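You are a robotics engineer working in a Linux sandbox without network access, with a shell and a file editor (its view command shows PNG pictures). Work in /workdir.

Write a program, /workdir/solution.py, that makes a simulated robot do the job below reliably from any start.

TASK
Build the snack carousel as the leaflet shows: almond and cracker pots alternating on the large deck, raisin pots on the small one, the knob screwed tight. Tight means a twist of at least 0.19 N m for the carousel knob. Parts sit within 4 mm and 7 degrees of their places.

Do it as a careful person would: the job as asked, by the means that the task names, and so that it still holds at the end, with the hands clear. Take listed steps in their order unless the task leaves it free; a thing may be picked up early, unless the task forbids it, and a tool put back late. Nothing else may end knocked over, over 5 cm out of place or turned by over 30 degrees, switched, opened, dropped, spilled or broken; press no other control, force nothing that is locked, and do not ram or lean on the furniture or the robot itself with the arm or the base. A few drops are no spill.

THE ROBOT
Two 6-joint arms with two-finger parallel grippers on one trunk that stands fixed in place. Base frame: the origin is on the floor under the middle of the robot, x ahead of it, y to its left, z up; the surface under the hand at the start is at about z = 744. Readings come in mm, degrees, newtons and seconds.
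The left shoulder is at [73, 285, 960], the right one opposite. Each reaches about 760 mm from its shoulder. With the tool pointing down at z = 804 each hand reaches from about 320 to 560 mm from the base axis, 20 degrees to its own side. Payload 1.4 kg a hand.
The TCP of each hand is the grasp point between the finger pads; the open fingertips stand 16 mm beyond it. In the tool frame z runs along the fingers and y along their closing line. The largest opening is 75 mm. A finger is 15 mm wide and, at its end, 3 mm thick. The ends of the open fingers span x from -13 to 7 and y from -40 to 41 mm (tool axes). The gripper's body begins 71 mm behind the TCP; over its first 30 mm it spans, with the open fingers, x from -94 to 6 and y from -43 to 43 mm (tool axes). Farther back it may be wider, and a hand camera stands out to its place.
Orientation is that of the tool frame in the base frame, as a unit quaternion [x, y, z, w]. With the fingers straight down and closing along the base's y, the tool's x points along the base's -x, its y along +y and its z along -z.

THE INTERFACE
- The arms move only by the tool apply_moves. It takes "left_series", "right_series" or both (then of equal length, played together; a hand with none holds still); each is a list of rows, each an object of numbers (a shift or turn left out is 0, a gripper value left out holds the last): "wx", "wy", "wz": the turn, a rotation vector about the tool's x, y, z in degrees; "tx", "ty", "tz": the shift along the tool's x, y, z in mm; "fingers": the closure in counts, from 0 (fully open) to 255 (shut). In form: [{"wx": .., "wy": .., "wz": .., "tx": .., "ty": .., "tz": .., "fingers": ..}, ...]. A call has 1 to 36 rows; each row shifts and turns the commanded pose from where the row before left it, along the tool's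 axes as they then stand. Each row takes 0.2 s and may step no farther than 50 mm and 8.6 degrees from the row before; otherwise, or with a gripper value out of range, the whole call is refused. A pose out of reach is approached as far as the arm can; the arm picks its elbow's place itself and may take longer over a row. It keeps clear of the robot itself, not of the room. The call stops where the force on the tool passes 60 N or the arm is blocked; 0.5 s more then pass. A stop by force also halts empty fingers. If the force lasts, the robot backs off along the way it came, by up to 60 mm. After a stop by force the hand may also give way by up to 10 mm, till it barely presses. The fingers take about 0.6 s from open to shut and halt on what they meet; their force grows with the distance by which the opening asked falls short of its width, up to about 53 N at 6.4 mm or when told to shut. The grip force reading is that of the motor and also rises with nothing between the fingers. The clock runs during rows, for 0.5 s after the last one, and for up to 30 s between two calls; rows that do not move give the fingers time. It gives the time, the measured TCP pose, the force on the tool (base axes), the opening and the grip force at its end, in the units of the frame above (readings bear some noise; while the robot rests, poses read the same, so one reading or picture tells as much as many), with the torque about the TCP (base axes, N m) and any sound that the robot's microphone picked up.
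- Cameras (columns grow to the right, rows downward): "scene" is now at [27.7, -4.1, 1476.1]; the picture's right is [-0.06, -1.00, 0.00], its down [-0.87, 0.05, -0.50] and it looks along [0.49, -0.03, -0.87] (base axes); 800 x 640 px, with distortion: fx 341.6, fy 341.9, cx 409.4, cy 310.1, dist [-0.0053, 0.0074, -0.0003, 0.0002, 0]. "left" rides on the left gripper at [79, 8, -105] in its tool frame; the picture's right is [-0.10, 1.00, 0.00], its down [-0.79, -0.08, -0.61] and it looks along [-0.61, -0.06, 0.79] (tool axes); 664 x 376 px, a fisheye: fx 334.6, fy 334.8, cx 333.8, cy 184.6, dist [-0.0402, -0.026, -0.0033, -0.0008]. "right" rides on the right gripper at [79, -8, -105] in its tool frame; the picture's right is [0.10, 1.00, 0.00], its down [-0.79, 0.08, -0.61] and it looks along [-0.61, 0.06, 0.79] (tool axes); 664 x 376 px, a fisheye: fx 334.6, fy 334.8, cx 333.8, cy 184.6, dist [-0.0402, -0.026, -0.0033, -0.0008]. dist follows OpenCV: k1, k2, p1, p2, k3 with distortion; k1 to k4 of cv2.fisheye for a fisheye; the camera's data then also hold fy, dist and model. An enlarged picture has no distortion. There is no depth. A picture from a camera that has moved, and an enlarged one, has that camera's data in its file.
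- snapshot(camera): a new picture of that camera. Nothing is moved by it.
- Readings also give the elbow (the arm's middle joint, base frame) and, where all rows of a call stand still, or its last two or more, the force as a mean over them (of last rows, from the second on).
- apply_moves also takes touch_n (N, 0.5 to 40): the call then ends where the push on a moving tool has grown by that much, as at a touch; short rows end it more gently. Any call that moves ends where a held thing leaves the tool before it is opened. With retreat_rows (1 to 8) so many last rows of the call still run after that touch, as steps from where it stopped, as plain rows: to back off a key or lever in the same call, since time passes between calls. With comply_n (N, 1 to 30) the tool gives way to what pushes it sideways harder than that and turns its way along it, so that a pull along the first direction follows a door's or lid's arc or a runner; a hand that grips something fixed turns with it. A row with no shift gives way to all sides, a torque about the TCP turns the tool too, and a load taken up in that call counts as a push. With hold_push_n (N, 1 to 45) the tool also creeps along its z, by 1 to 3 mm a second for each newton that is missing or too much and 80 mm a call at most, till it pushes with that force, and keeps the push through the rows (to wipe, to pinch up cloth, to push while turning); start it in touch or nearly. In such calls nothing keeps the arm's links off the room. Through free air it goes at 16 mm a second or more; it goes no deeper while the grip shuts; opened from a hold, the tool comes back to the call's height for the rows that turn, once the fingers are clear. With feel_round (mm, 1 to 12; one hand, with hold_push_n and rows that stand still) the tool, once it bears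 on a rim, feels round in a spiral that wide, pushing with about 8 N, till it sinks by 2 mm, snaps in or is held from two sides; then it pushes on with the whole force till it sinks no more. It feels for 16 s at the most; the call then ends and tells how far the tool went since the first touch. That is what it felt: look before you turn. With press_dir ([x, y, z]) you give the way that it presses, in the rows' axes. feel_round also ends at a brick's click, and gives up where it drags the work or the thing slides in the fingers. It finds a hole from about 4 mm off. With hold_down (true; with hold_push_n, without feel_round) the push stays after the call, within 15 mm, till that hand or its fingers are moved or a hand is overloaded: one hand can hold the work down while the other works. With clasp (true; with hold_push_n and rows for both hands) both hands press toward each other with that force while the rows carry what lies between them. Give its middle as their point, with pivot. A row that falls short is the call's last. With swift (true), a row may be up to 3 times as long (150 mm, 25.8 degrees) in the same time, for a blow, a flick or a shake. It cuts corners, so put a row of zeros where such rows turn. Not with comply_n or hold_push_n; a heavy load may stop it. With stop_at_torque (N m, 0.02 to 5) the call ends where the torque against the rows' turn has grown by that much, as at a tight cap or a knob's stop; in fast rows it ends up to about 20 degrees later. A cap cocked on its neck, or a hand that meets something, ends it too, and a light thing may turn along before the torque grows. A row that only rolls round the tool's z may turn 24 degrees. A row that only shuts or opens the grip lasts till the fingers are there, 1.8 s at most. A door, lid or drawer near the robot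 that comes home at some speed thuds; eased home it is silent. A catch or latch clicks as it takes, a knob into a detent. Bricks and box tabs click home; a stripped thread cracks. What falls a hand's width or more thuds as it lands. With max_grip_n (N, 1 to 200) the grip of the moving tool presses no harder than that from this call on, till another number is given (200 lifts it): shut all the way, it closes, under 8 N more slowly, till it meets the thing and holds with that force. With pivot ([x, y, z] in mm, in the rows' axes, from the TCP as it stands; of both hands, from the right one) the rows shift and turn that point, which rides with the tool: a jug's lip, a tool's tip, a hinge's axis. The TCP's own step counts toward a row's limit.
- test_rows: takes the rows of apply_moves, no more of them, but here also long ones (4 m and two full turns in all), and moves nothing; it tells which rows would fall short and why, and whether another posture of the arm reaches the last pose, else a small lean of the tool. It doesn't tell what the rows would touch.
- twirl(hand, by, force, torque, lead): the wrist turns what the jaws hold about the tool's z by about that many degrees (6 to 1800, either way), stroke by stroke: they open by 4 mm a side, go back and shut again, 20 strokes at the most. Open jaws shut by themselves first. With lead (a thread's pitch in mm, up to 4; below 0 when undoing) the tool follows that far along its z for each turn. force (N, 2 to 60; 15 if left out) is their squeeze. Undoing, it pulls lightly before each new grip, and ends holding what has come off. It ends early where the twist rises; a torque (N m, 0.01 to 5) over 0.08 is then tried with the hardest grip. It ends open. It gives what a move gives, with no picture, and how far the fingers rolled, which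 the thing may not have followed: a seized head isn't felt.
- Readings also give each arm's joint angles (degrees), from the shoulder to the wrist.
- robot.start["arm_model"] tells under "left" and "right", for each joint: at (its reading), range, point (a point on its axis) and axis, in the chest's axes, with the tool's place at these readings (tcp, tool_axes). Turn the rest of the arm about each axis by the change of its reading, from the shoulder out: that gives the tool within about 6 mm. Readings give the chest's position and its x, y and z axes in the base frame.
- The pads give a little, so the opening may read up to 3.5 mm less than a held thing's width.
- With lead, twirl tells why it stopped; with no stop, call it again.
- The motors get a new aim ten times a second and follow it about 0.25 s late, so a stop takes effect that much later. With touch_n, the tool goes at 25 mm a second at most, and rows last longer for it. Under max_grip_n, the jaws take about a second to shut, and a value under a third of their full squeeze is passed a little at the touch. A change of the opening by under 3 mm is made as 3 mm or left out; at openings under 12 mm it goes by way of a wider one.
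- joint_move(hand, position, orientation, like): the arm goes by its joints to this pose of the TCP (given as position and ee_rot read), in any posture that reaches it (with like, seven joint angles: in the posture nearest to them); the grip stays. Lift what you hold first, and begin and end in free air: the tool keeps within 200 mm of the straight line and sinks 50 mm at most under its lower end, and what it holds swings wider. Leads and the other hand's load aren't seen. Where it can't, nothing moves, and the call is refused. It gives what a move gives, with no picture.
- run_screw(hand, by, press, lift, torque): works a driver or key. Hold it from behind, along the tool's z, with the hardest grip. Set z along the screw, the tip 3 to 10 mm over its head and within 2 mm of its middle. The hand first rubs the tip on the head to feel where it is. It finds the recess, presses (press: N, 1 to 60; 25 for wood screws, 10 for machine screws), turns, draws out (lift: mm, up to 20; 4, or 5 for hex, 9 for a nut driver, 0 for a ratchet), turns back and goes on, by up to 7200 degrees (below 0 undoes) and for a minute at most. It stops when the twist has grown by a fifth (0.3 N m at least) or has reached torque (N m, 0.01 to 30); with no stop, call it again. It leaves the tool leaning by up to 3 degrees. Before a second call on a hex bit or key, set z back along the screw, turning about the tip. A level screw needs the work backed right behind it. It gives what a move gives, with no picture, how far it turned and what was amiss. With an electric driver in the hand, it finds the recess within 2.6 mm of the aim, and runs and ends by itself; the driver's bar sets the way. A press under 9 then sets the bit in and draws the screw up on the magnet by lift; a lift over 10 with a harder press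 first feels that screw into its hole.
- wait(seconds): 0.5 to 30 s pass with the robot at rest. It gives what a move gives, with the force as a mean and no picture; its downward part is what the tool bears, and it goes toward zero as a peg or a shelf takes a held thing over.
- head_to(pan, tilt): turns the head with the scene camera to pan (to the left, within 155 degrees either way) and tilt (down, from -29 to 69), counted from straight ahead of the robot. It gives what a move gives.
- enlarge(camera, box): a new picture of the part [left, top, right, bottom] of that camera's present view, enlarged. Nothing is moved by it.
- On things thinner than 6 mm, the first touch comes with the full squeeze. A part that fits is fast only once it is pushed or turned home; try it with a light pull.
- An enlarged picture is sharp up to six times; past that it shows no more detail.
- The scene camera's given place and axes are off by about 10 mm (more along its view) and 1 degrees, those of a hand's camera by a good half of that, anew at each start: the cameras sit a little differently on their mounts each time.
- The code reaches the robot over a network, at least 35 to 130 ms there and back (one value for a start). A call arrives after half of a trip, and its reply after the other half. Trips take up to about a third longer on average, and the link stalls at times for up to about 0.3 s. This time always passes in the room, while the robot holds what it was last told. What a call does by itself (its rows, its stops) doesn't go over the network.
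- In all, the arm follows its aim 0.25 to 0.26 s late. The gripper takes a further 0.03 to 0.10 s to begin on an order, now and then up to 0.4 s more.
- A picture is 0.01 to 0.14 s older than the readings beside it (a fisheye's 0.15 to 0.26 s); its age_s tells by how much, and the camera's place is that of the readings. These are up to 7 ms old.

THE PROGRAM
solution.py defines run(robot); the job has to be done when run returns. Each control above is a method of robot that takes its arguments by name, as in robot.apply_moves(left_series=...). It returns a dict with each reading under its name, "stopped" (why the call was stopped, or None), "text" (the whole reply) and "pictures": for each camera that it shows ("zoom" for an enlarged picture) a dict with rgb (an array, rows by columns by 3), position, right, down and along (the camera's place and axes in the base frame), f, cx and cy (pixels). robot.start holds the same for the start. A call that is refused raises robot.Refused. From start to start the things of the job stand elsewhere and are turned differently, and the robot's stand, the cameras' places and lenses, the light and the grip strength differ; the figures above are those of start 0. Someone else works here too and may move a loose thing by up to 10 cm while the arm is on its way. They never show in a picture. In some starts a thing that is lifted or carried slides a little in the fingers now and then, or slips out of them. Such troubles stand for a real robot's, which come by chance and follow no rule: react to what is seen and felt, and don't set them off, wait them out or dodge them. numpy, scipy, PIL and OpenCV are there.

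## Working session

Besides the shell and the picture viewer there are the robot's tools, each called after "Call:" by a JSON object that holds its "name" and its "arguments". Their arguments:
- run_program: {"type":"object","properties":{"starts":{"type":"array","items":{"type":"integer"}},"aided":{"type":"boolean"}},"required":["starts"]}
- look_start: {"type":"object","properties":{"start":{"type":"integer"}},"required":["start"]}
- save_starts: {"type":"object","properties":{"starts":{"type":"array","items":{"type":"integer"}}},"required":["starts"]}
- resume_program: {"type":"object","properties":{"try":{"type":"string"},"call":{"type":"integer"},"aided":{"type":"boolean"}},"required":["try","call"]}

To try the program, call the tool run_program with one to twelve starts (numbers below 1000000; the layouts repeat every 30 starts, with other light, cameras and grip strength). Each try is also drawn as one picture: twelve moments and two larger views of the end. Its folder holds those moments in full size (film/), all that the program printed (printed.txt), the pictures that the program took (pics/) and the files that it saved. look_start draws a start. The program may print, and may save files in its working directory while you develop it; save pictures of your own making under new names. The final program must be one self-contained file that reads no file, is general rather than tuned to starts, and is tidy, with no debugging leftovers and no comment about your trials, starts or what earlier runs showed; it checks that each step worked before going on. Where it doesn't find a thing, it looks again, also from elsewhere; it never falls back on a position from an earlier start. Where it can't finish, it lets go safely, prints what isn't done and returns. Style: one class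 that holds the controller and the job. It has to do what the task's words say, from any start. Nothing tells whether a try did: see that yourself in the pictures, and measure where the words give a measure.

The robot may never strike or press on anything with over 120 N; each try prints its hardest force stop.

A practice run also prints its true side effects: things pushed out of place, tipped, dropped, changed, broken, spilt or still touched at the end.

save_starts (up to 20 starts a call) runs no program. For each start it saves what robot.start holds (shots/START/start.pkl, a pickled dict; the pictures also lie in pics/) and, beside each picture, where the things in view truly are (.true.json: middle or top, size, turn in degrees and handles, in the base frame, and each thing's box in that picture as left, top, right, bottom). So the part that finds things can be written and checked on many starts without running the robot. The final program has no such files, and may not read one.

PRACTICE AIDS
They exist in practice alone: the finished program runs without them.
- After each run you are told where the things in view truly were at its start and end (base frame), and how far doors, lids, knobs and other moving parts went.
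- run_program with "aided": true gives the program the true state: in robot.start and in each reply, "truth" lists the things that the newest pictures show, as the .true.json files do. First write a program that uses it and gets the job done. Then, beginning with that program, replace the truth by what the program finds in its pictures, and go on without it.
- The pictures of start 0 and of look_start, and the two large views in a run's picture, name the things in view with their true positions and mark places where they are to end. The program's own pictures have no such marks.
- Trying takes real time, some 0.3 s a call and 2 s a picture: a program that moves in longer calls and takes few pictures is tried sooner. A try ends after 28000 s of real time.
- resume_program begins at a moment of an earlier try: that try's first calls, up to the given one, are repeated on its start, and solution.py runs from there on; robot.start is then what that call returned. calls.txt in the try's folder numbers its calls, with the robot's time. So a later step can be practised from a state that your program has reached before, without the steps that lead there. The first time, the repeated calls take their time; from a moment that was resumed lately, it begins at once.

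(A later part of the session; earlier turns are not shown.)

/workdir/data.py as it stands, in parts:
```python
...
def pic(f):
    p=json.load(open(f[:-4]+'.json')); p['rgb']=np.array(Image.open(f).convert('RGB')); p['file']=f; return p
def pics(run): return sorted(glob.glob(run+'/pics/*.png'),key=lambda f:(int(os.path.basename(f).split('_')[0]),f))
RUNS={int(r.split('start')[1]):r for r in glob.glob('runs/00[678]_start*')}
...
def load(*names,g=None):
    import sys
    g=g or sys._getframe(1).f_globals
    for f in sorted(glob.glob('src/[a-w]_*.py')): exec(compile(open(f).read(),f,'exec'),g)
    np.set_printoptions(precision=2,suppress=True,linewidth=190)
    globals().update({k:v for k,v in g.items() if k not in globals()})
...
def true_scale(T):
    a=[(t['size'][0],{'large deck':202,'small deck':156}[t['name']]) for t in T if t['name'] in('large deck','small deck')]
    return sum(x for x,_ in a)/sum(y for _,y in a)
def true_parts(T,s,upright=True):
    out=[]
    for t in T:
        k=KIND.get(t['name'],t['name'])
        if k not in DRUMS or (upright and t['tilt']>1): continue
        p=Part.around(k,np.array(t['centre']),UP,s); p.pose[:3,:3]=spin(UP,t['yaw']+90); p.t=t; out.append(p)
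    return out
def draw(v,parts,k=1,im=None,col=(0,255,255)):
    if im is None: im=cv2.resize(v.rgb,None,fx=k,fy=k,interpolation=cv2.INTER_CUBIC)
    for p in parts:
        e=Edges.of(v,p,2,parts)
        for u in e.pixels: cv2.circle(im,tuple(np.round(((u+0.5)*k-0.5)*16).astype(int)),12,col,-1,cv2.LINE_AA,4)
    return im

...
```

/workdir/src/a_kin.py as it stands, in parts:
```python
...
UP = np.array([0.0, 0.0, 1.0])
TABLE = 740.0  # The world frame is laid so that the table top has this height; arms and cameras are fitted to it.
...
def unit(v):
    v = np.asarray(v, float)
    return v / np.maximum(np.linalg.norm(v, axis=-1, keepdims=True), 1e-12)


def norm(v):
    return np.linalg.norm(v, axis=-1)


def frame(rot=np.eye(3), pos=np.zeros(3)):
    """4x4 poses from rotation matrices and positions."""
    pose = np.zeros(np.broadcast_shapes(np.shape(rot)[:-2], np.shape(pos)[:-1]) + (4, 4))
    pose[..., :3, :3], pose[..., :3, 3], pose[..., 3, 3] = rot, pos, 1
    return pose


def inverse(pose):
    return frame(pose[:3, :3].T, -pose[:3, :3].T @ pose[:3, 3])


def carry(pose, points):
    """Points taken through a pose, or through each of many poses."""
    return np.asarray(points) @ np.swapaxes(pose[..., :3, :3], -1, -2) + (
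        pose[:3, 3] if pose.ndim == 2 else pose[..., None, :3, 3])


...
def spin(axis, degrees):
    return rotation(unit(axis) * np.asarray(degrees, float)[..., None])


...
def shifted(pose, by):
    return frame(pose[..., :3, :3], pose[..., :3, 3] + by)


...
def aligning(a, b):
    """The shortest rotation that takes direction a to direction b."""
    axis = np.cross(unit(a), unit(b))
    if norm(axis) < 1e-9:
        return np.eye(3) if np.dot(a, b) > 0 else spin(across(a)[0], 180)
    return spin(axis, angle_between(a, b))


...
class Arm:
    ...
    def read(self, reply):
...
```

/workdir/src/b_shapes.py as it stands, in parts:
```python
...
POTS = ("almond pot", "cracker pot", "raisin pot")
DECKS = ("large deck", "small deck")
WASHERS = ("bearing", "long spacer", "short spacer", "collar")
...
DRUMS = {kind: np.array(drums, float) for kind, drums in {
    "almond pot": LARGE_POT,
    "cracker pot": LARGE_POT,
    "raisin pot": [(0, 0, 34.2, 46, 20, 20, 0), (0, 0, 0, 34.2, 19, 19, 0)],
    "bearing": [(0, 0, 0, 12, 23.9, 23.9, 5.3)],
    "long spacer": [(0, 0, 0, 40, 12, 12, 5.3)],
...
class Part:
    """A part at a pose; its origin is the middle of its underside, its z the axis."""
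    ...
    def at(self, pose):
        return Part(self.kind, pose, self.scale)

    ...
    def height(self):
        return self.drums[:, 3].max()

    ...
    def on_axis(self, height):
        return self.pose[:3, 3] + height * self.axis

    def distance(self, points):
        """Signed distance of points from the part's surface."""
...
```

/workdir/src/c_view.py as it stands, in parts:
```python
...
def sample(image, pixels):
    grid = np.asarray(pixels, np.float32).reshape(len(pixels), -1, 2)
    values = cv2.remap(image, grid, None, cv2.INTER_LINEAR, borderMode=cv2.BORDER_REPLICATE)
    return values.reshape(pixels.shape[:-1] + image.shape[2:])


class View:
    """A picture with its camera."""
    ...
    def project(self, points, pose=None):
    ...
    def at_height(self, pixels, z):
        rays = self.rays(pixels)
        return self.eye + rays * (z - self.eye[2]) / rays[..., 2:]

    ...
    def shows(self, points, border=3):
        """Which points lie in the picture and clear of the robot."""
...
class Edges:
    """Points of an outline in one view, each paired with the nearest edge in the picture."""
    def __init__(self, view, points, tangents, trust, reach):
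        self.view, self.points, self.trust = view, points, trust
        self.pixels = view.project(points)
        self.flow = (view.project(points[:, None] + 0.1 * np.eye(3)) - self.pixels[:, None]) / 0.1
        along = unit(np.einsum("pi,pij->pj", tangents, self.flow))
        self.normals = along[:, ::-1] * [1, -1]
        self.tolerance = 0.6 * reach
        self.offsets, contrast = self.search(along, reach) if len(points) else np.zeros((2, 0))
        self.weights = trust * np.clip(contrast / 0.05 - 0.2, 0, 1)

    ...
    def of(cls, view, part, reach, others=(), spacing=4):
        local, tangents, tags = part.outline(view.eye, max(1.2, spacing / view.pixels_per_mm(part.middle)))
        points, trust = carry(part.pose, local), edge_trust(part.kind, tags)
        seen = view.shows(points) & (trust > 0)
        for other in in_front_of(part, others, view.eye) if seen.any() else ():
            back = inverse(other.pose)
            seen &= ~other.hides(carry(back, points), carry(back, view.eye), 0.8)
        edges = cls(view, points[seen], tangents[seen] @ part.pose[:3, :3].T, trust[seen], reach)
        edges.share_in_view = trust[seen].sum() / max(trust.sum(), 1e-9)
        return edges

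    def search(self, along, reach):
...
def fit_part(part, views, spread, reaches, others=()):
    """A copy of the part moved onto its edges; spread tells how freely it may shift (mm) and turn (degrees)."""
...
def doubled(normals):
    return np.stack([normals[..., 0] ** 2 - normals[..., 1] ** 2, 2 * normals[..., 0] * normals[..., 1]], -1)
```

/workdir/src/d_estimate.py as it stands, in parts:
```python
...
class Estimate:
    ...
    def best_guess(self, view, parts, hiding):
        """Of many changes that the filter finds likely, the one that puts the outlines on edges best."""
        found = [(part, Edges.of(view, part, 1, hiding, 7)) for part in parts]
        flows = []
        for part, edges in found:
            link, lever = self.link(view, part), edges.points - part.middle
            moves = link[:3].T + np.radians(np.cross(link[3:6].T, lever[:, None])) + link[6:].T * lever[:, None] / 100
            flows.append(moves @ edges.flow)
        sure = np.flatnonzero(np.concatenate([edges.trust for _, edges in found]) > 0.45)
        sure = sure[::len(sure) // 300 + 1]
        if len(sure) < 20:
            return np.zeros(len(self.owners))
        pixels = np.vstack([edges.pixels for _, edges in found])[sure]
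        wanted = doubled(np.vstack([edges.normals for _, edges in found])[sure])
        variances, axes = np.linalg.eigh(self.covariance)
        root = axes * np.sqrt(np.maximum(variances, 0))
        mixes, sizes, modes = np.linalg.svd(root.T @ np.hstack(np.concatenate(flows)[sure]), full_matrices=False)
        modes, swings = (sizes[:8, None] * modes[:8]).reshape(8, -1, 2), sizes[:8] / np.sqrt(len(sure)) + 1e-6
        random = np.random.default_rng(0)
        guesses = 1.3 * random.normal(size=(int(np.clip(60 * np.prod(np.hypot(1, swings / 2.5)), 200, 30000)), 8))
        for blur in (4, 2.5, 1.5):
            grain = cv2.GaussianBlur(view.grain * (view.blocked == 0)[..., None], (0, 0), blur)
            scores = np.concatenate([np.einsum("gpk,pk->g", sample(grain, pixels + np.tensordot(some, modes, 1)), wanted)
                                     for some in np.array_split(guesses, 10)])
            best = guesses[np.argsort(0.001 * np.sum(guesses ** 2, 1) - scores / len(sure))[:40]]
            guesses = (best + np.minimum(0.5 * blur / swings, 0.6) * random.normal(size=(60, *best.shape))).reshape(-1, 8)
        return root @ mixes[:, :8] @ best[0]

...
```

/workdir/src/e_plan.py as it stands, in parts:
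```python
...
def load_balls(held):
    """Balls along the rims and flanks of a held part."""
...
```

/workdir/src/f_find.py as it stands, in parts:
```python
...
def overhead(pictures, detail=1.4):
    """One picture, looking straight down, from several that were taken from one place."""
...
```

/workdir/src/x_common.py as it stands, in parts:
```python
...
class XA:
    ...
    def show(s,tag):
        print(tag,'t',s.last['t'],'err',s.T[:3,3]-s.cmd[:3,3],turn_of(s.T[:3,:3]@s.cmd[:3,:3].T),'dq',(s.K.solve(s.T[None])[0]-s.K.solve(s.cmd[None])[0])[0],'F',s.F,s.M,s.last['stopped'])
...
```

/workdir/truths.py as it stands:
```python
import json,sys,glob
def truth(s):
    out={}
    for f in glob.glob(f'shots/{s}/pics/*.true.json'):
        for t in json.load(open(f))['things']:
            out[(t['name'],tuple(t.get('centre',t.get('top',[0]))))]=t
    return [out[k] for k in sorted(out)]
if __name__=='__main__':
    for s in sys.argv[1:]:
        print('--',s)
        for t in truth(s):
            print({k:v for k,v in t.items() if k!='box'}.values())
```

View /workdir/m.png

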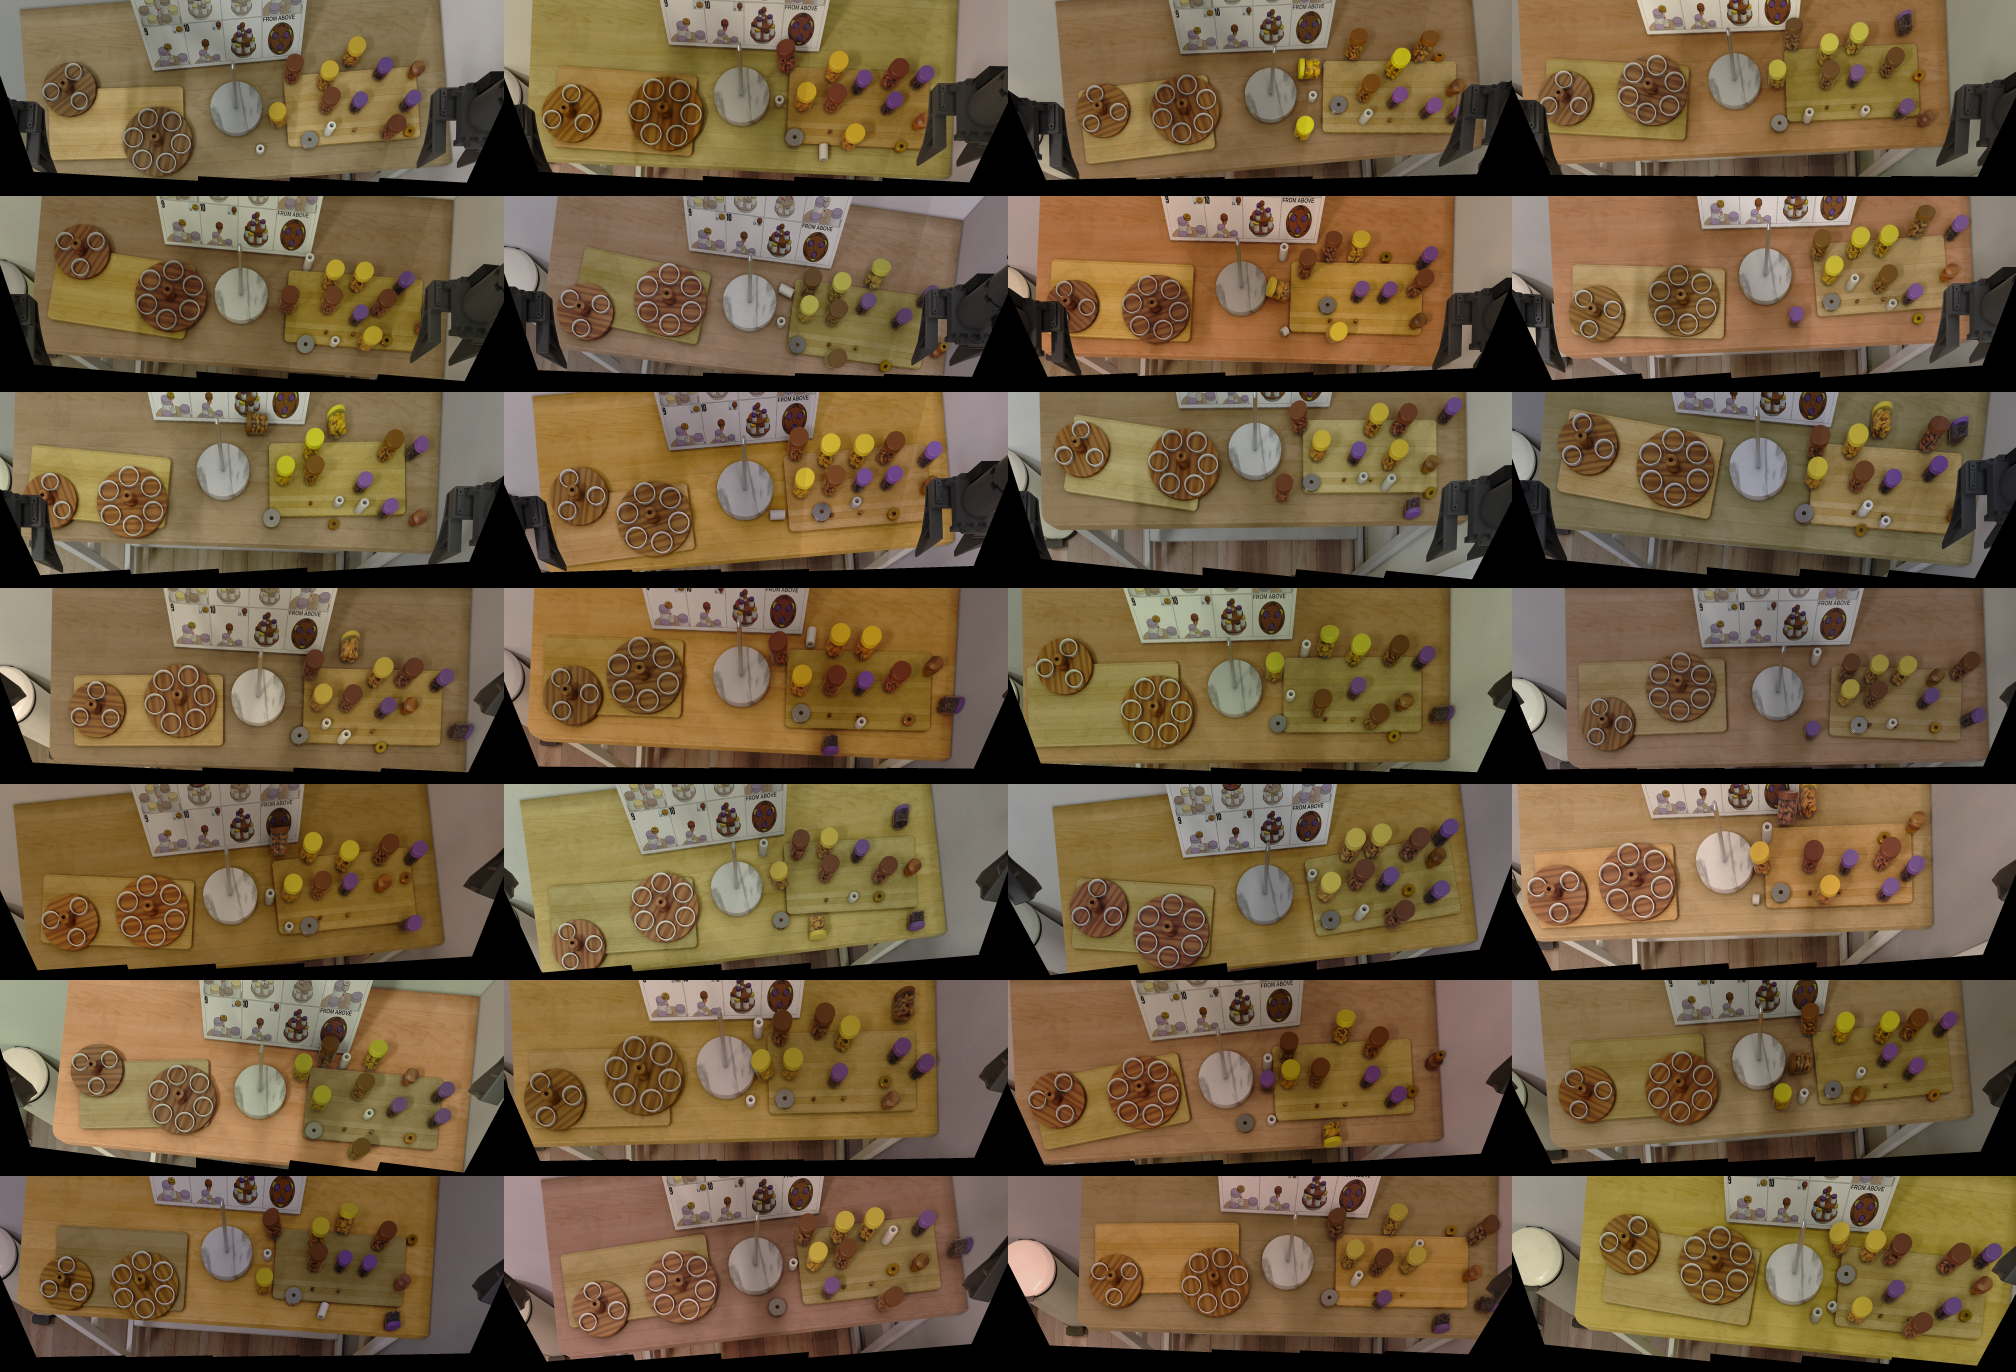

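```bash
cd /workdir && ls runs/006_start3/pics runs/007_start20/pics runs/006_start3 | tr '\n' ' '; cat ekftest.py; cat > t.py <<'E'
from data import *; load(); import time
C=pickle.load(open('cols.pkl','rb')); S={}
def feat(c):
    c=np.asarray(c,float)+.02; t=c.sum(-1); return np.stack([np.log(t/3),(c[...,0]-c[...,1])/t,(c[...,1]-c[...,2])/t],-1)
for s in sorted(RUNS):
    v=overhead([pic(f) for f in pics(RUNS[s])[4:8]]); v0=View(pic(pics(RUNS[s])[4])); v.pose=C[s]['head']@inverse(v0.pose)@v.pose
    g=np.mgrid[400:640:4,-150:150:4,TABLE+20:TABLE+21].T[0]; c=sample(v.rgb,v.project(g)).astype(float); b=-feat(c)[...,2]
    k=np.hypot(*np.mgrid[-25:26,-25:26]); k=(k<18)/(k<18).sum()-((k>20)&(k<25))/((k>20)&(k<25)).sum(); r=cv2.filter2D(b,-1,k); p=g[np.unravel_index(r.argmax(),r.shape)]
    w=np.percentile(c[norm(g-p)<60],70,axis=0)
    for k,c in C[s]['C'].items(): S.setdefault(k,[]).append(np.median(feat(c/w),0))
    T=truth(s); sc=true_scale(T); d=[p for p in true_parts(T,sc) if p.kind=='large deck'][0]; q=d.middle+C[s]['dz']*UP+np.random.uniform(-60,60,(300,3))*[1,1,0]-11*UP
    S.setdefault('deck',[]).append(np.median(feat(sample(v.rgb,v.project(q)[None])[0]/w),0))
for k,a in S.items(): print(k,np.median(a,0),np.std(a,0),np.min(a,0),np.max(a,0))
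E
python3 t.py
```

```text
runs/006_start3: calls.txt film film.png log.pkl pics printed.txt solution.py  runs/006_start3/pics: 000_left.json 000_left.png 000_right.json 000_right.png 000_scene.json 000_scene.png 004_scene.json 004_scene.png 005_zoom.json 005_zoom.png 006_zoom.json 006_zoom.png 007_zoom.json 007_zoom.png 008_zoom.json 008_zoom.png 011_right.json 011_right.png 015_right.json 015_right.png 018_right.json 018_right.png 022_right.json 022_right.png 025_left.json 025_left.png 029_left.json 029_left.png  runs/007_start20/pics: 000_left.json 000_left.png 000_right.json 000_right.png 000_scene.json 000_scene.png 005_scene.json 005_scene.png 006_zoom.json 006_zoom.png 007_zoom.json 007_zoom.png 008_zoom.json 008_zoom.png 009_zoom.json 009_zoom.png 013_right.json 013_right.png 016_right.json 016_right.png 020_right.json 020_right.png 024_right.json 024_right.png 028_right.json 028_right.png 029_zoom.json 029_zoom.png 035_left.json 035_left.png 036_zoom.json 036_zoom.png 039_left.json 039_left.png 040_zoom.json 040_zoom.png 044_left.json 044_left.png 045_zoom.json 045_zoom.png 048_zoom.json 048_zoom.png 052_zoom.json 052_zoom.png 055_zoom.json 055_zoom.png from data import *; load(); import time,sys
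O={**pickle.load(open('fits2.pkl','rb')),**pickle.load(open('fits3.pkl','rb'))}
for s in map(int,sys.argv[1:]):
    o=O[s]; A,V=replay(s); t0=time.time(); Tr=[Part(k,p,o['scale']) for k,p in o['parts']]; zt=Tr[-1].pose[2,3]
    S=V[1:5]; head=Head(S[0].pose); Ct=o['views'][0][2]; sc=o['scale']*(S[0].eye[2]-TABLE)/(Ct[2,3]-zt); P=[]
    for p in Tr:
        z=TABLE+(9*sc if p.pose[2,3]-zt>4 else 0); P.append(Part(p.kind,frame(spin(UP,np.degrees(np.arctan2(p.pose[1,0],p.pose[0,0]))),S[0].at_height(S[0].project(p.pose[:3,3],Ct),z)),sc))
    E=Estimate(sc); U={h:[v for v in V if v.name==h and v.fisheye] for h in A}
    for h in A: A[h].mount=fit_mount(U[h][:6],A[h].mount)[0]
    for h in A:
        for v in U[h]: v.block_fingers()
    for rep in range(2):
        E.enter(E,[4]); E.enter(head,Head.SPREAD)
        for p in P: E.enter(p,[40,40,0.1,0,0,5*(p.kind in DECKS)])
        for h in A: E.enter(A[h],Arm.SPREAD)
        ok=''
        for v in S: v.carrier=head; ok+='-+'[E.observe(v,P,P,(6,4,2,2))]
        for h in('right','left'):
            ok+=' '
            for v in U[h][:6]: E.loosen([A[h]],Arm.WANDER); ok+='-+'[E.observe(v,P,P,(5,3,2,2),True)]
        print(s,ok,'scale %.3f -> %.3f (%.3f %.3f)'%(sc,E.scale,o['scale'],true_scale(truth(s))),end='  ')
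    d=np.array([p.middle-q.middle for p,q in zip(P,Tr)]); print('pos',d.mean(0),d.std(0),'%.1fs'%(time.time()-t0))
    for h in A:
        R=[]
        for v in U[h][6:]:
            E.loosen([A[h]],Arm.WANDER); T0=A[h].camera(v)[0]@inverse(A[h].lens); k=E.observe(v,P,P,search=True); R.append(np.r_[difference(v.pose@inverse(A[h].lens),T0),k])
        if R: print('   ',h,np.sqrt(np.mean(np.square(R),0)),np.abs(R).max(0),'%.3f'%E.scale,'\n      ',A[h].errors)
almond pot top [-0.84  0.19  0.13] [0.17 0.05 0.05] [-1.11  0.01  0.06] [-0.43  0.28  0.28]
almond pot side [-1.07  0.25  0.16] [0.19 0.06 0.07] [-1.44  0.04  0.08] [-0.59  0.34  0.34]
almond pot in [-0.94  0.18  0.15] [0.19 0.05 0.04] [-1.26  0.    0.09] [-0.46  0.25  0.27]
board [-0.43  0.07  0.17] [0.15 0.03 0.03] [-0.68 -0.06  0.11] [-0.01  0.1   0.26]
collar top [-0.75  0.11  0.32] [0.2  0.05 0.06] [-1.01 -0.09  0.22] [-0.24  0.19  0.45]
knob top [-0.72  0.15  0.14] [0.17 0.06 0.06] [-1.07  0.    0.  ] [-0.24  0.21  0.25]
cracker pot top [-0.2   0.03  0.27] [0.15 0.04 0.06] [-0.38 -0.12  0.2 ] [0.23 0.08 0.38]
cracker pot side [-0.38  0.05  0.3 ] [0.16 0.04 0.06] [-0.58 -0.12  0.24] [0.09 0.1  0.44]
cracker pot in [-0.75  0.14  0.22] [0.15 0.04 0.05] [-0.95 -0.03  0.14] [-0.32  0.21  0.37]
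white [0.14 0.01 0.01] [0.11 0.02 0.02] [-0.14 -0.1  -0.  ] [0.39 0.01 0.12]
spacer top [0.1  0.   0.01] [0.13 0.02 0.02] [-0.12 -0.11 -0.  ] [0.42 0.02 0.12]
spacer side [-0.13  0.02  0.03] [0.2  0.02 0.03] [-0.45 -0.1   0.01] [0.25 0.03 0.15]
raisin pot top [-0.44  0.09 -0.18] [0.14 0.03 0.03] [-0.63  0.   -0.24] [-0.07  0.14 -0.07]
raisin pot side [-0.63  0.13 -0.19] [0.15 0.03 0.04] [-0.84  0.03 -0.25] [-0.26  0.17 -0.07]
raisin pot in [-1.25  0.11  0.1 ] [0.19 0.03 0.03] [-1.55 -0.01  0.06] [-0.68  0.15  0.21]
bearing top [-0.36  0.01  0.01] [0.14 0.02 0.02] [-0.54 -0.1  -0.01] [0.01 0.01 0.11]
table [-0.34  0.07  0.11] [0.13 0.03 0.05] [-0.58 -0.    0.04] [-0.01  0.13  0.19]
deck [-0.73  0.16  0.15] [0.14 0.04 0.05] [-1.06 -0.    0.08] [-0.43  0.22  0.26]
```

```bash
cd /workdir && python3 - <<'E'
import re
s=open('src/c_view.py').read()
s=s.replace('''        self.tolerance = 0.6 * reach
        self.offsets, contrast = self.search(along, reach) if len(points) else np.zeros((2, 0))
''','''        self.tolerance = 0.6 * reach
        self.offsets, contrast = self.search(along, reach) if reach and len(points) else np.zeros((2, len(points)))
''')
s=s.replace('''        edges.share_in_view = trust[seen].sum() / max(trust.sum(), 1e-9)
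''','''        edges.drums, edges.share_in_view = tags[seen, 0], trust[seen].sum() / max(trust.sum(), 1e-9)
''')
open('src/c_view.py','w').write(s)
s=open('src/d_estimate.py').read()
s=s.replace('Edges.of(view, part, 1, hiding','Edges.of(view, part, 0, hiding')
open('src/d_estimate.py','w').write(s)
E
cat > src/f_find.py <<'E'
# ----------------------------------------------------------------- finding

AREA = np.array([[220, -740], [780, 700]], float)  # The part of the table that is searched.
BOARD = 9.0
# Colours against white: log brightness, and red - green and green - blue as shares of the sum; then their spreads.
WHITE = (-0.1, 0.01, 0.01), (0.35, 0.03, 0.035)
BRASS = (-0.85, 0.12, 0.33), (0.4, 0.07, 0.1)
WALNUT = (-0.8, 0.16, 0.15), (0.35, 0.08, 0.1)
COLOURS = {  # Of a part's first drum, and of its last if that differs.
    "almond pot": [((-1.0, 0.22, 0.14), (0.35, 0.09, 0.1)), ((-1.0, 0.18, 0.15), (0.4, 0.07, 0.08))],
    "cracker pot": [((-0.3, 0.04, 0.29), (0.35, 0.055, 0.09)), ((-0.8, 0.14, 0.23), (0.45, 0.07, 0.1))],
    "raisin pot": [((-0.6, 0.11, -0.18), (0.4, 0.06, 0.08)), ((-1.35, 0.11, 0.08), (0.4, 0.06, 0.08))],
    "bearing": [((-0.4, 0.01, 0.01), (0.35, 0.035, 0.04))],
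    "knob": [WALNUT, BRASS], "collar": [BRASS], "large deck": [WALNUT], "small deck": [WALNUT],
    "foot": [WHITE], "long spacer": [WHITE], "short spacer": [WHITE],
}


def overhead(pictures, detail=1.4):
    """One picture, looking straight down, from several that were taken from one place."""
    tiles = [View(picture) for picture in pictures]
    eye = tiles[0].eye
    rows, columns = ((AREA[1] - AREA[0]) * detail).astype(int)
    cy, cx = (AREA[1] - eye[:2]) * detail
    view = View(dict(rgb=np.zeros((rows, columns, 3), np.float32), position=eye, right=[0, -1, 0], down=[-1, 0, 0],
                     along=-UP, f=(eye[2] - TABLE) * detail, cx=cx, cy=cy))
    points = view.at_height(np.mgrid[:columns, :rows].T, TABLE)
    view.blocked[:] = 1
    for tile in tiles:
        shown, rgb = tile.shows(points, 0), sample(tile.rgb, tile.project(points)).astype(np.float32)
        shared = shown & (view.blocked == 0)
        gain = view.rgb[shared].mean(0) / rgb[shared].mean(0) if shared.any() else 1
        view.rgb[shown], view.blocked[shown] = gain * rgb[shown], 0
    view.blocked = cv2.dilate(view.blocked, np.ones((9, 9)))
    middle = view.rgb[np.abs(points[..., 1]) < 250]
    view.white = np.median(middle[middle[:, 2] >= np.percentile(middle[:, 2], 95)], 0)
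    return view


def level_grid(height, step=4):
    """Points all over the searched area at one height."""
    return np.mgrid[AREA[0, 0]:AREA[1, 0]:step, AREA[0, 1]:AREA[1, 1]:step, height:height + 1].T[0]


def match_white(view, other):
    """Gives a view its white from one that has it, by the points of the table that both show."""
    points = level_grid(TABLE + BOARD / 2, 10)
    points = points[view.shows(points) & other.shows(points)][None]
    own, known = (sample(v.rgb, v.project(points))[0] + 1.0 for v in (view, other))
    view.white = other.white * np.median(own / known, 0)


def likeness(view, colour):
    """For each pixel, how likely it has this colour rather than one that is common in the picture."""
    if not hasattr(view, "shades"):
        rgb = cv2.GaussianBlur((view.rgb / view.white + 0.02).astype(np.float32), (0, 0), 1.2)
        total = rgb.sum(2)
        view.shades = np.dstack([np.log(total / 3), -np.diff(rgb) / total[..., None]])
        cell = np.array([0.08, 0.015, 0.02])
        bins = tuple(np.clip((view.shades - [-3, -0.3, -0.4]) / cell, 0, 63).astype(int).transpose(2, 0, 1))
        counts = np.zeros((64, 64, 64))
        np.add.at(counts, tuple(index[view.blocked == 0][::7] for index in bins), 1)
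        view.commonness = (ndimage.gaussian_filter(counts, (2.5, 1, 1)) / counts.sum() / cell.prod()).astype(np.float32)[bins]
    middle, spread = np.array(colour, np.float32)
    density = 30 * np.exp(-0.5 * np.square(view.shades - middle) @ spread ** -2)
    return density / (density + view.commonness + 3)


def rests(kind, upright=False):
    """Axes that a loose part may have, each with the height of what it rests on."""
    if kind == "foot" or kind in DECKS:
        return [(UP, BOARD * (kind in DECKS))]
    ways = [(UP, 0), (UP, BOARD)] + [(-UP, 0), (-UP, BOARD)] * (kind not in WASHERS and not upright)
    flat = kind in ("bearing", "collar")
    for tilt in () if upright else (17, 32) if flat else (17, 42, 67, 90):
        turns = np.arange(0, 180 if tilt == 90 and kind in WASHERS else 360, 22.5 if tilt == 90 else 45)
        ways += [(axis, level) for axis in spin(UP, turns) @ spin([0, 1, 0], tilt) @ UP for level in {0, BOARD * (tilt == 90)}]
    return ways


class Finder:
    """Looks for parts in several views: colours tell where to try, edges decide."""

    def __init__(self, views, known, allowed):
        self.views, self.known, self.allowed = views, list(known), allowed
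        self.grains = {view: cv2.GaussianBlur(view.grain, (0, 0), 2.2) for view in views}
        self.likes = {}

    def like(self, view, colour):
        if (view, colour) not in self.likes:
            self.likes[view, colour] = likeness(view, colour)
        return self.likes[view, colour]

    def seeds(self, model, heights):
        """Places at which the colour of the part's first drum stands out, the best first."""
        points = np.stack([level_grid(height) for height in heights])
        votes, voters = np.zeros((2, *points.shape[:-1]))
        for view in self.views:
            free = np.ones(view.blocked.shape, np.float32)
            for part in self.known:
                cv2.fillConvexPoly(free, cv2.convexHull(view.project(load_balls(part)[:, :3]).astype(np.int32)), 0)
            pixels = view.project(points)
            weights = view.shows(points) * sample(cv2.erode(free, np.ones((5, 5))), pixels.reshape(-1, *pixels.shape[2:])).reshape(votes.shape)
            votes += weights * sample(self.like(view, COLOURS[model.kind][0]), pixels.reshape(-1, *pixels.shape[2:])).reshape(votes.shape)
            voters += weights
        near, wide = (ndimage.gaussian_filter(votes / (voters + 0.5), np.array([0, k, k]) * model.radius / 4) for k in (0.45, 1.2))
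        merit = (near - wide) * self.allowed(points)
        while True:
            seed = points.reshape(-1, 3)[merit.argmax()]
            yield seed
            sight = unit(seed - self.views[0].eye)
            merit[norm(np.cross(points - seed, sight)) < 0.8 * model.radius + 5] = -1

    def rate(self, part, views, shifts=np.zeros((1, 3))):
        """How well edges and colours agree with the part at each of these shifts."""
        edge, colour, weight = 0, 0, 0.3
        for view in views:
            edges = Edges.of(view, part, 0, self.known, 5)
            if len(edges.points) < 6:
                continue
            moves = np.einsum("si,pij->spj", shifts, edges.flow)
            grain = sample(self.grains[view] if len(shifts) > 1 else view.grain, edges.pixels + moves)
            agreement = np.einsum("spk,pk->sp", grain, doubled(edges.normals))
            drums = part.drums[edges.drums]
            cores = carry(part.pose, np.column_stack([drums[:, :2], drums[:, 2:4].mean(1)]))
            inner = view.project(0.75 * edges.points + 0.25 * cores) + moves
            first, last = (sample(self.like(view, COLOURS[part.kind][i]), inner) for i in (0, -1))
            edge += edges.share_in_view * np.average(agreement, 1, edges.trust)
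            colour += edges.share_in_view * np.where(edges.drums < len(part.drums) - 1, first, last).mean(1)
            weight += edges.share_in_view
        self.last = edge / weight, colour / weight
        return np.zeros(len(shifts)) + (edge + 0.5 * colour) / weight

    def best_near(self, seed, models):
        """The best fit of any of these models whose first drum lies near the seed, and its rating."""
        scene, radius = self.views[0], models[0].radius
        views = sorted((view for view in self.views[1:] if view.shows(seed, 30)), key=lambda view: norm(view.eye - seed))
        views = [scene, *views[:4]]
        span = np.arange(-1, 1.01, 3 / (3 * round(2.5 + radius / 25)))
        shifts = np.array([(x, y, 0) for x in span for y in span]) * 3 * round(2.5 + radius / 25)
        tried = []
        for model in models:
            core = model.on_axis(model.drums[0, 2:4].mean())
            part = model.at(shifted(model.pose, scene.at_height(scene.project(seed), core[2]) - core))
            ratings = self.rate(part, views, shifts)
            tried.append((ratings.max(), part.at(shifted(part.pose, shifts[ratings.argmax()]))))
        fits = []
        for _, part in sorted(tried, key=lambda pair: -pair[0])[:3]:
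            spread = [8, 8, 5, 10, 10, 10] if len(views) > 2 else [8, 8, 0, 0, 0, 10]
            part = fit_part(part, views, spread, (5, 3, 2, 2), self.known)
            fits.append((self.rate(part, views)[0], part))
        return max(fits, key=lambda pair: pair[0])

    def find(self, models, count, sure=0.75, least=0.5):
        """Up to so many parts that look like one of the models."""
        heights = {8 * round(model.on_axis(model.drums[0, 2:4].mean())[2] / 8) for model in models}
        found, doubtful = [], []

        def accept(part):
            if len(found) < count and all(other.distance(part.middle) > 0.3 * min(part.radius, part.height) for other in self.known):
                found.append(part)
                self.known.append(part)

        for seed in itertools.islice(self.seeds(models[0], heights), count + 7):
            rating, part = self.best_near(seed, models)
            part.rating = rating
            doubtful.append(part)
            if rating > sure:
                accept(part)
            if len(found) == count:
                break
        for part in sorted(doubtful, key=lambda part: -part.rating):
            if part.rating > least:
                accept(part)
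        self.doubtful = doubtful
        return found


def models_of(kind, scales, upright=False):
    """The part in every way that it may lie."""
    models = []
    turns = np.arange(0, 360 / (len(DRUMS[kind]) - 2), 5) if kind in DECKS else [0]
    for (axis, level), turn, scale in itertools.product(rests(kind, upright), turns, scales):
        part = Part(kind, frame(aligning(UP, axis) @ spin(UP, turn)), scale)
        models.append(part.at(shifted(part.pose, (TABLE + level * scale - part.lowest) * UP)))
    return models


E
cat > t.py <<'E'
from data import *; load(); import time,sys
ims=[]
for s in sorted(RUNS):
    t=time.time(); v=overhead([pic(f) for f in pics(RUNS[s])[4:8]]); F=Finder([v],[],lambda p:np.abs(p[...,1])<300)
    foot=F.find(models_of('foot',np.arange(.9,1.14,.02)),1,least=0)[0]; o='foot %s '%np.array([p.rating for p in F.doubtful]); F.allowed=lambda p:1
    for k in DECKS: F.find(models_of(k,[foot.scale]),1,sure=.6,least=0); o+=' %s'%np.array([p.rating for p in F.doubtful])
    F.allowed=lambda p:p[...,1]<50
    for k in POTS: F.find(models_of(k,[foot.scale],True),3,least=.7); o+=' %s'%np.array([p.rating for p in F.doubtful][:5])
    print(s,'%.3f'%(foot.scale/true_scale(truth(s))),o,'%.1fs'%(time.time()-t))
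    v.rgb=np.clip(v.rgb,0,255).astype(np.uint8); ims.append(draw(v,F.known,.25))
tile(ims,4)
E
python3 t.py
```

```text
0 1.008 foot [0.66 0.2  0.18 0.14 0.12 0.12 0.16 0.19]  [0.88] [0.24 0.23 0.81] [0.38 0.38 0.46 0.4  0.42] [0.93 0.87 0.94] [0.99 0.99 0.99] 3.0s
1 1.014 foot [0.66 0.22 0.14 0.17 0.21 0.19 0.21 0.15]  [0.23 0.21 0.9 ] [0.89] [0.43 0.89 0.45 0.49 0.5 ] [0.89 0.91 0.9 ] [1.   1.   0.99] 3.0s
2 0.996 foot [0.63 0.2  0.18 0.12 0.2  0.12 0.14 0.22]  [0.93] [0.85] [0.37 0.72 0.45 0.43 0.81] [0.95 0.57 0.94 0.48 0.44] [0.98 0.98 0.17 0.38 0.37] 2.8s
3 1.014 foot [0.19 0.67 0.2  0.23 0.2  0.1  0.13 0.15]  [0.31 0.12 0.15 0.14 0.13 0.21 0.3  0.14] [0.22 0.19 0.7 ] [0.35 0.33 0.43 0.52 0.32] [0.91 0.9  0.87] [0.98 0.97 0.39 0.37 0.33] 4.3s
4 0.986 foot [0.65 0.18 0.2  0.11 0.13 0.13 0.16 0.16]  [0.24 0.22 0.88] [0.85] [0.39 0.5  0.32 0.41 0.34] [0.92 0.96 0.93] [1.01 0.97 0.35 0.38 0.39] 2.8s
5 0.975 foot [0.63 0.13 0.14 0.15 0.14 0.14 0.19 0.09]  [0.92] [0.85] [0.29 0.5  0.32 0.64 0.37] [0.65 0.88 0.9  0.3  0.39] [0.98 0.98 0.19 0.39 0.32] 2.6s
6 0.990 foot [0.65 0.21 0.2  0.24 0.24 0.14 0.18 0.05]  [0.29 0.2  0.19 0.19 0.2  0.2  0.16 0.33] [0.38 0.26 0.22 0.22 0.56 0.21 0.27 0.27] [0.52 0.22 0.26 0.34 0.86] [0.74 0.82 0.47 0.27 0.27] [1.01 1.01 1.  ] 5.0s
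7 1.014 foot [0.63 0.2  0.21 0.18 0.12 0.16 0.11 0.11]  [0.89] [0.8] [0.39 0.5  0.26 0.48 0.36] [0.95 0.95 0.94] [0.96 0.96 0.96] 2.4s
8 1.020 foot [0.63 0.16 0.17 0.15 0.2  0.17 0.12 0.12]  [0.93] [0.52 0.19 0.24 0.2  0.14 0.25 0.24 0.26] [0.39 0.36 0.38 0.26 0.44] [0.52 0.92 0.56 0.93 0.27] [0.71 0.96 0.98 0.38 0.39] 4.0s
9 0.982 foot [0.69 0.21 0.13 0.11 0.12 0.19 0.16 0.05]  [0.9] [0.8] [0.42 0.43 0.87 0.54 0.39] [0.93 0.94 0.94] [1.   1.01 1.  ] 2.5s
10 1.020 foot [0.69 0.15 0.12 0.14 0.17 0.09 0.09 0.23]  [0.93] [0.88] [0.36 0.34 0.41 0.42 0.32] [0.94 0.92 0.94] [0.54 0.99 0.99 0.4  0.23] 2.5s
11 1.062 foot [0.67 0.17 0.14 0.17 0.13 0.14 0.1  0.19]  [0.91] [0.84] [0.47 0.41 0.32 0.63 0.38] [0.94 0.96 0.44 0.23 0.34] [1.   0.98 0.4  0.32 0.11] 2.8s
12 1.000 foot [0.65 0.2  0.14 0.08 0.17 0.2  0.11 0.12]  [0.92] [0.85] [0.45 0.36 0.42 0.5  0.44] [0.92 0.93 0.21 0.26 0.18] [0.99 0.98 0.31 0.23 0.32] 2.7s
13 1.009 foot [0.65 0.2  0.15 0.17 0.11 0.18 0.08 0.12]  [0.88] [0.8] [0.39 0.42 0.39 0.41 0.41] [0.89 0.9  0.9 ] [0.99 0.52 0.37 0.25 0.37] 2.6s
14 1.020 foot [0.22 0.62 0.2  0.2  0.11 0.15 0.17 0.12]  [0.9] [0.84] [0.51 0.31 0.53 0.41 0.28] [0.92 0.73 0.93 0.42 0.33] [0.99 1.   0.47 0.39 0.27] 2.9s
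15 1.014 foot [0.62 0.2  0.11 0.18 0.14 0.15 0.13 0.16]  [0.26 0.86] [0.3  0.81] [0.34 0.37 0.23 0.53 0.47] [0.91 0.91 0.93] [0.72 0.95 0.99 0.38 0.35] 2.9s
16 0.992 foot [0.68 0.21 0.1  0.15 0.16 0.21 0.19 0.19]  [0.95] [0.88] [0.38 0.43 0.81 0.47 0.17] [0.94 0.97 0.94] [0.85 1.   1.  ] 2.5s
18 0.970 foot [0.64 0.17 0.19 0.18 0.13 0.17 0.15 0.12]  [0.9] [0.84] [0.42 0.37 0.39 0.27 0.42] [0.83 0.37 0.74 0.21 0.1 ] [1.   0.43 0.55 0.35 0.34] 2.8s
19 0.972 foot [0.6  0.12 0.18 0.1  0.22 0.19 0.13 0.11]  [0.22 0.91] [0.86] [0.43 0.41 0.54 0.42 0.42] [0.84 0.89 0.88] [1.01 1.01 0.99] 2.9s
20 0.886 foot [0.28 0.15 0.18 0.19 0.23 0.15 0.18 0.13]  [0.16 0.54 0.19 0.23 0.21 0.14 0.14 0.1 ] [0.24 0.34 0.56 0.23 0.21 0.14 0.23 0.17] [0.41 0.34 0.36 0.55 0.65] [0.59 0.67 0.22 0.34 0.27] [0.74 0.76 0.72 0.74 0.64] 5.4s
21 0.990 foot [0.18 0.6  0.16 0.21 0.15 0.21 0.11 0.13]  [0.21 0.21 0.78] [0.28 0.33 0.15 0.68] [0.66 0.28 0.43 0.81 0.32] [0.74 0.94 0.93 0.44 0.48] [0.96 0.97 0.98] 3.5s
22 0.902 foot [0.35 0.24 0.21 0.12 0.17 0.19 0.12 0.15]  [0.49 0.29 0.12 0.18 0.1  0.24 0.14 0.22] [0.2  0.46 0.17 0.22 0.2  0.17 0.16 0.21] [0.5  0.4  0.6  0.31 0.38] [0.64 0.62 0.62 0.49 0.41] [0.73 0.73 0.73 0.58 0.46] 5.2s
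23 1.014 foot [0.66 0.17 0.19 0.12 0.18 0.22 0.11 0.2 ]  [0.94] [0.87] [0.39 0.32 0.86 0.42 0.47] [0.67 0.49 0.93 0.4  0.26] [0.95 0.97 0.98] 2.6s
24 1.005 foot [0.62 0.23 0.2  0.16 0.24 0.18 0.19 0.17]  [0.27 0.89] [0.86] [0.44 0.8  0.22 0.36 0.46] [0.94 0.93 0.93] [0.99 0.99 1.  ] 2.7s
25 0.984 foot [0.73 0.21 0.18 0.13 0.19 0.12 0.17 0.19]  [0.9] [0.84] [0.43 0.82 0.7  0.47 0.34] [0.61 0.93 0.88 0.28 0.15] [0.99 0.99 0.51 0.35 0.35] 2.6s
26 0.981 foot [0.64 0.16 0.15 0.2  0.2  0.09 0.16 0.18]  [0.24 0.84] [0.29 0.77] [0.4  0.33 0.54 0.27 0.56] [0.93 0.94 0.93] [0.94 0.98 0.38 0.39 0.12] 3.1s
27 1.005 foot [0.65 0.2  0.16 0.1  0.13 0.19 0.15 0.21]  [0.92] [0.84] [0.39 0.64 0.57 0.43 0.27] [0.63 0.86 0.86 0.27 0.18] [0.99 0.47 0.38 0.36 0.35] 2.6s
29 1.034 foot [0.65 0.21 0.12 0.17 0.24 0.18 0.12 0.12]  [0.94] [0.89] [0.41 0.44 0.42 0.9  0.53] [0.21 0.35 0.78 0.21 0.2 ] [0.99 0.99 1.  ] 2.7s
```

```bash
cd /workdir && python3 - <<'E'
s=open('src/f_find.py').read()
s=s.replace('''        span = np.arange(-1, 1.01, 3 / (3 * round(2.5 + radius / 25)))
        shifts = np.array([(x, y, 0) for x in span for y in span]) * 3 * round(2.5 + radius / 25)
''','''        shifts = np.mgrid[-42:43:3, -42:43:3, :1].reshape(3, -1).T
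        shifts = shifts[norm(shifts) < 1.2 * radius]
''')
s=s.replace("< 0.8 * model.radius + 5] = -1","< min(1.3 * model.radius, 60)] = -1")
s=s.replace('''moves = np.einsum("si,pij->spj", shifts, edges.flow)''','''moves = np.tensordot(shifts, edges.flow, (1, 1))''')
s=s.replace("count + 7)","count + 11)")
open('src/f_find.py','w').write(s)
s=open('t.py').read()
s=s.replace("1,least=0)[0]","1,sure=.5,least=0)[0]").replace("3,least=.7)","3,sure=.85,least=.75)")
open('t.py','w').write(s)
E
python3 t.py
```

```text
0 1.008 foot [0.66]  [0.88] [0.26 0.3  0.81] [0.38 0.38 0.74 0.82 0.88] [0.93 0.87 0.95] [0.99 0.99 0.99] 3.4s
1 1.014 foot [0.66]  [0.25 0.25 0.9 ] [0.89] [0.43 0.89 0.45 0.81 0.59] [0.9  0.91 0.9 ] [1.   1.   0.99] 3.1s
2 0.996 foot [0.63]  [0.93] [0.85] [0.37 0.72 0.45 0.54 0.81] [0.95 0.57 0.94 0.57 0.29] [0.98 0.98 0.37 0.38 0.42] 2.8s
3 1.014 foot [0.28 0.67]  [0.85] [0.23 0.2  0.7 ] [0.38 0.41 0.44 0.44 0.45] [0.91 0.9  0.87] [0.98 0.97 0.48 0.37 0.33] 3.4s
4 0.986 foot [0.65]  [0.24 0.24 0.88] [0.85] [0.39 0.57 0.48 0.39 0.56] [0.95 0.96 0.93] [1.01 1.   0.38 0.38 0.33] 3.3s
5 0.975 foot [0.63]  [0.92] [0.85] [0.28 0.65 0.69 0.42 0.71] [0.65 0.88 0.9  0.26 0.3 ] [0.98 0.98 0.4  0.39 0.39] 2.8s
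6 0.990 foot [0.65]  [0.9] [0.3  0.25 0.27 0.56 0.29 0.3  0.24 0.27 0.32 0.16 0.26 0.27] [0.52 0.41 0.4  0.86 0.49] [0.74 0.82 0.47 0.82 0.26] [1.01 1.01 1.  ] 5.8s
7 1.014 foot [0.63]  [0.89] [0.8] [0.39 0.49 0.38 0.43 0.57] [0.95 0.95 0.94] [0.96 0.96 0.96] 2.5s
8 1.020 foot [0.63]  [0.93] [0.61] [0.39 0.36 0.49 0.26 0.45] [0.56 0.94 0.93 0.55 0.44] [0.71 0.96 0.98 0.38 0.39] 2.8s
9 0.982 foot [0.69]  [0.9] [0.8] [0.49 0.49 0.87 0.6  0.74] [0.93 0.94 0.94] [1.   1.01 1.  ] 2.5s
10 1.020 foot [0.69]  [0.93] [0.88] [0.36 0.34 0.83 0.47 0.35] [0.94 0.92 0.94] [0.54 0.99 0.99 0.4  0.28] 2.4s
11 1.062 foot [0.67]  [0.91] [0.84] [0.47 0.76 0.37 0.63 0.8 ] [0.94 0.96 0.46 0.18 0.45] [1.   0.98 0.46 0.32 0.34] 2.9s
12 1.000 foot [0.65]  [0.92] [0.85] [0.45 0.37 0.83 0.56 0.44] [0.92 0.93 0.2  0.32 0.35] [0.99 0.98 0.42 0.36 0.33] 3.0s
13 1.009 foot [0.65]  [0.88] [0.8] [0.39 0.53 0.39 0.42 0.41] [0.89 0.9  0.9 ] [0.99 0.52 0.47 0.33 0.39] 2.7s
14 1.020 foot [0.22 0.62]  [0.9] [0.84] [0.55 0.41 0.82 0.35 0.78] [0.92 0.73 0.93 0.19 0.54] [0.99 1.   0.45 0.39 0.35] 3.1s
15 1.014 foot [0.62]  [0.26 0.86] [0.34 0.81] [0.34 0.37 0.25 0.53 0.75] [0.91 0.91 0.93] [0.72 0.95 0.99 0.4  0.41] 3.4s
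16 0.992 foot [0.68]  [0.95] [0.88] [0.38 0.77 0.81 0.55 0.36] [0.94 0.97 0.94] [0.85 1.   1.  ] 2.7s
18 0.970 foot [0.64]  [0.9] [0.84] [0.42 0.38 0.5  0.33 0.76] [0.85 0.37 0.74 0.21 0.35] [1.   0.43 0.58 0.35 0.34] 3.0s
19 0.972 foot [0.6]  [0.23 0.91] [0.86] [0.43 0.41 0.58 0.52 0.54] [0.84 0.89 0.88 0.23 0.16] [1.01 1.01 0.99] 3.4s
20 0.978 foot [0.6]  [0.86] [0.27 0.34 0.78] [0.38 0.32 0.53 0.41 0.81] [0.91 0.83 0.24 0.41 0.34] [0.97 0.97 0.96] 3.4s
21 0.990 foot [0.22 0.6 ]  [0.24 0.25 0.78] [0.3  0.33 0.26 0.68] [0.81 0.28 0.53 0.36 0.74] [0.74 0.94 0.93 0.52 0.26] [0.96 0.97 0.98] 4.1s
22 1.015 foot [0.56]  [0.87] [0.81] [0.38 0.81 0.64 0.54 0.37] [0.86 0.78 0.86 0.21 0.46] [0.97 0.98 0.97] 2.6s
23 1.014 foot [0.66]  [0.94] [0.87] [0.39 0.32 0.86 0.42 0.47] [0.67 0.49 0.93 0.5  0.29] [0.95 0.97 0.98] 2.5s
24 1.005 foot [0.62]  [0.27 0.89] [0.86] [0.44 0.8  0.22 0.39 0.46] [0.94 0.93 0.93] [0.99 0.99 1.  ] 2.7s
25 0.984 foot [0.73]  [0.9] [0.84] [0.43 0.82 0.7  0.43 0.47] [0.61 0.93 0.91 0.25 0.37] [0.99 0.99 0.51 0.35 0.35] 2.8s
26 0.981 foot [0.64]  [0.3  0.84] [0.32 0.3  0.77] [0.41 0.36 0.54 0.67 0.49] [0.93 0.94 0.93] [0.94 0.98 0.44 0.44 0.42] 3.7s
27 1.005 foot [0.65]  [0.92] [0.84] [0.39 0.64 0.58 0.43 0.42] [0.63 0.86 0.86 0.17 0.85] [0.99 0.47 0.41 0.44 0.36] 2.9s
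29 1.034 foot [0.65]  [0.94] [0.89] [0.41 0.58 0.42 0.9  0.55] [0.21 0.35 0.78 0.26 0.82] [0.99 0.99 1.  ] 2.7s
```

```bash
cd /workdir && cat > t2.py <<'E'
from data import *; load(); import time,sys
ims=[]
for s in (3,13,19,21):
    v=overhead([pic(f) for f in pics(RUNS[s])[4:8]]); R=lambda a:cv2.resize(np.clip(a[:,900:],0,255).astype(np.uint8),None,fx=.4,fy=.4,interpolation=cv2.INTER_AREA)
    ims+=[R(v.rgb)]+[R(255*likeness(v,COLOURS[k][0])) for k in('almond pot','collar','bearing')]; print(v.white)
tile(ims,4)
E
python3 t2.py
```

```text
[205.38 196.13 180.1 ]
[169.33 151.61 138.95]
[169.37 169.67 170.5 ]
[185.24 187.17 168.25]
```

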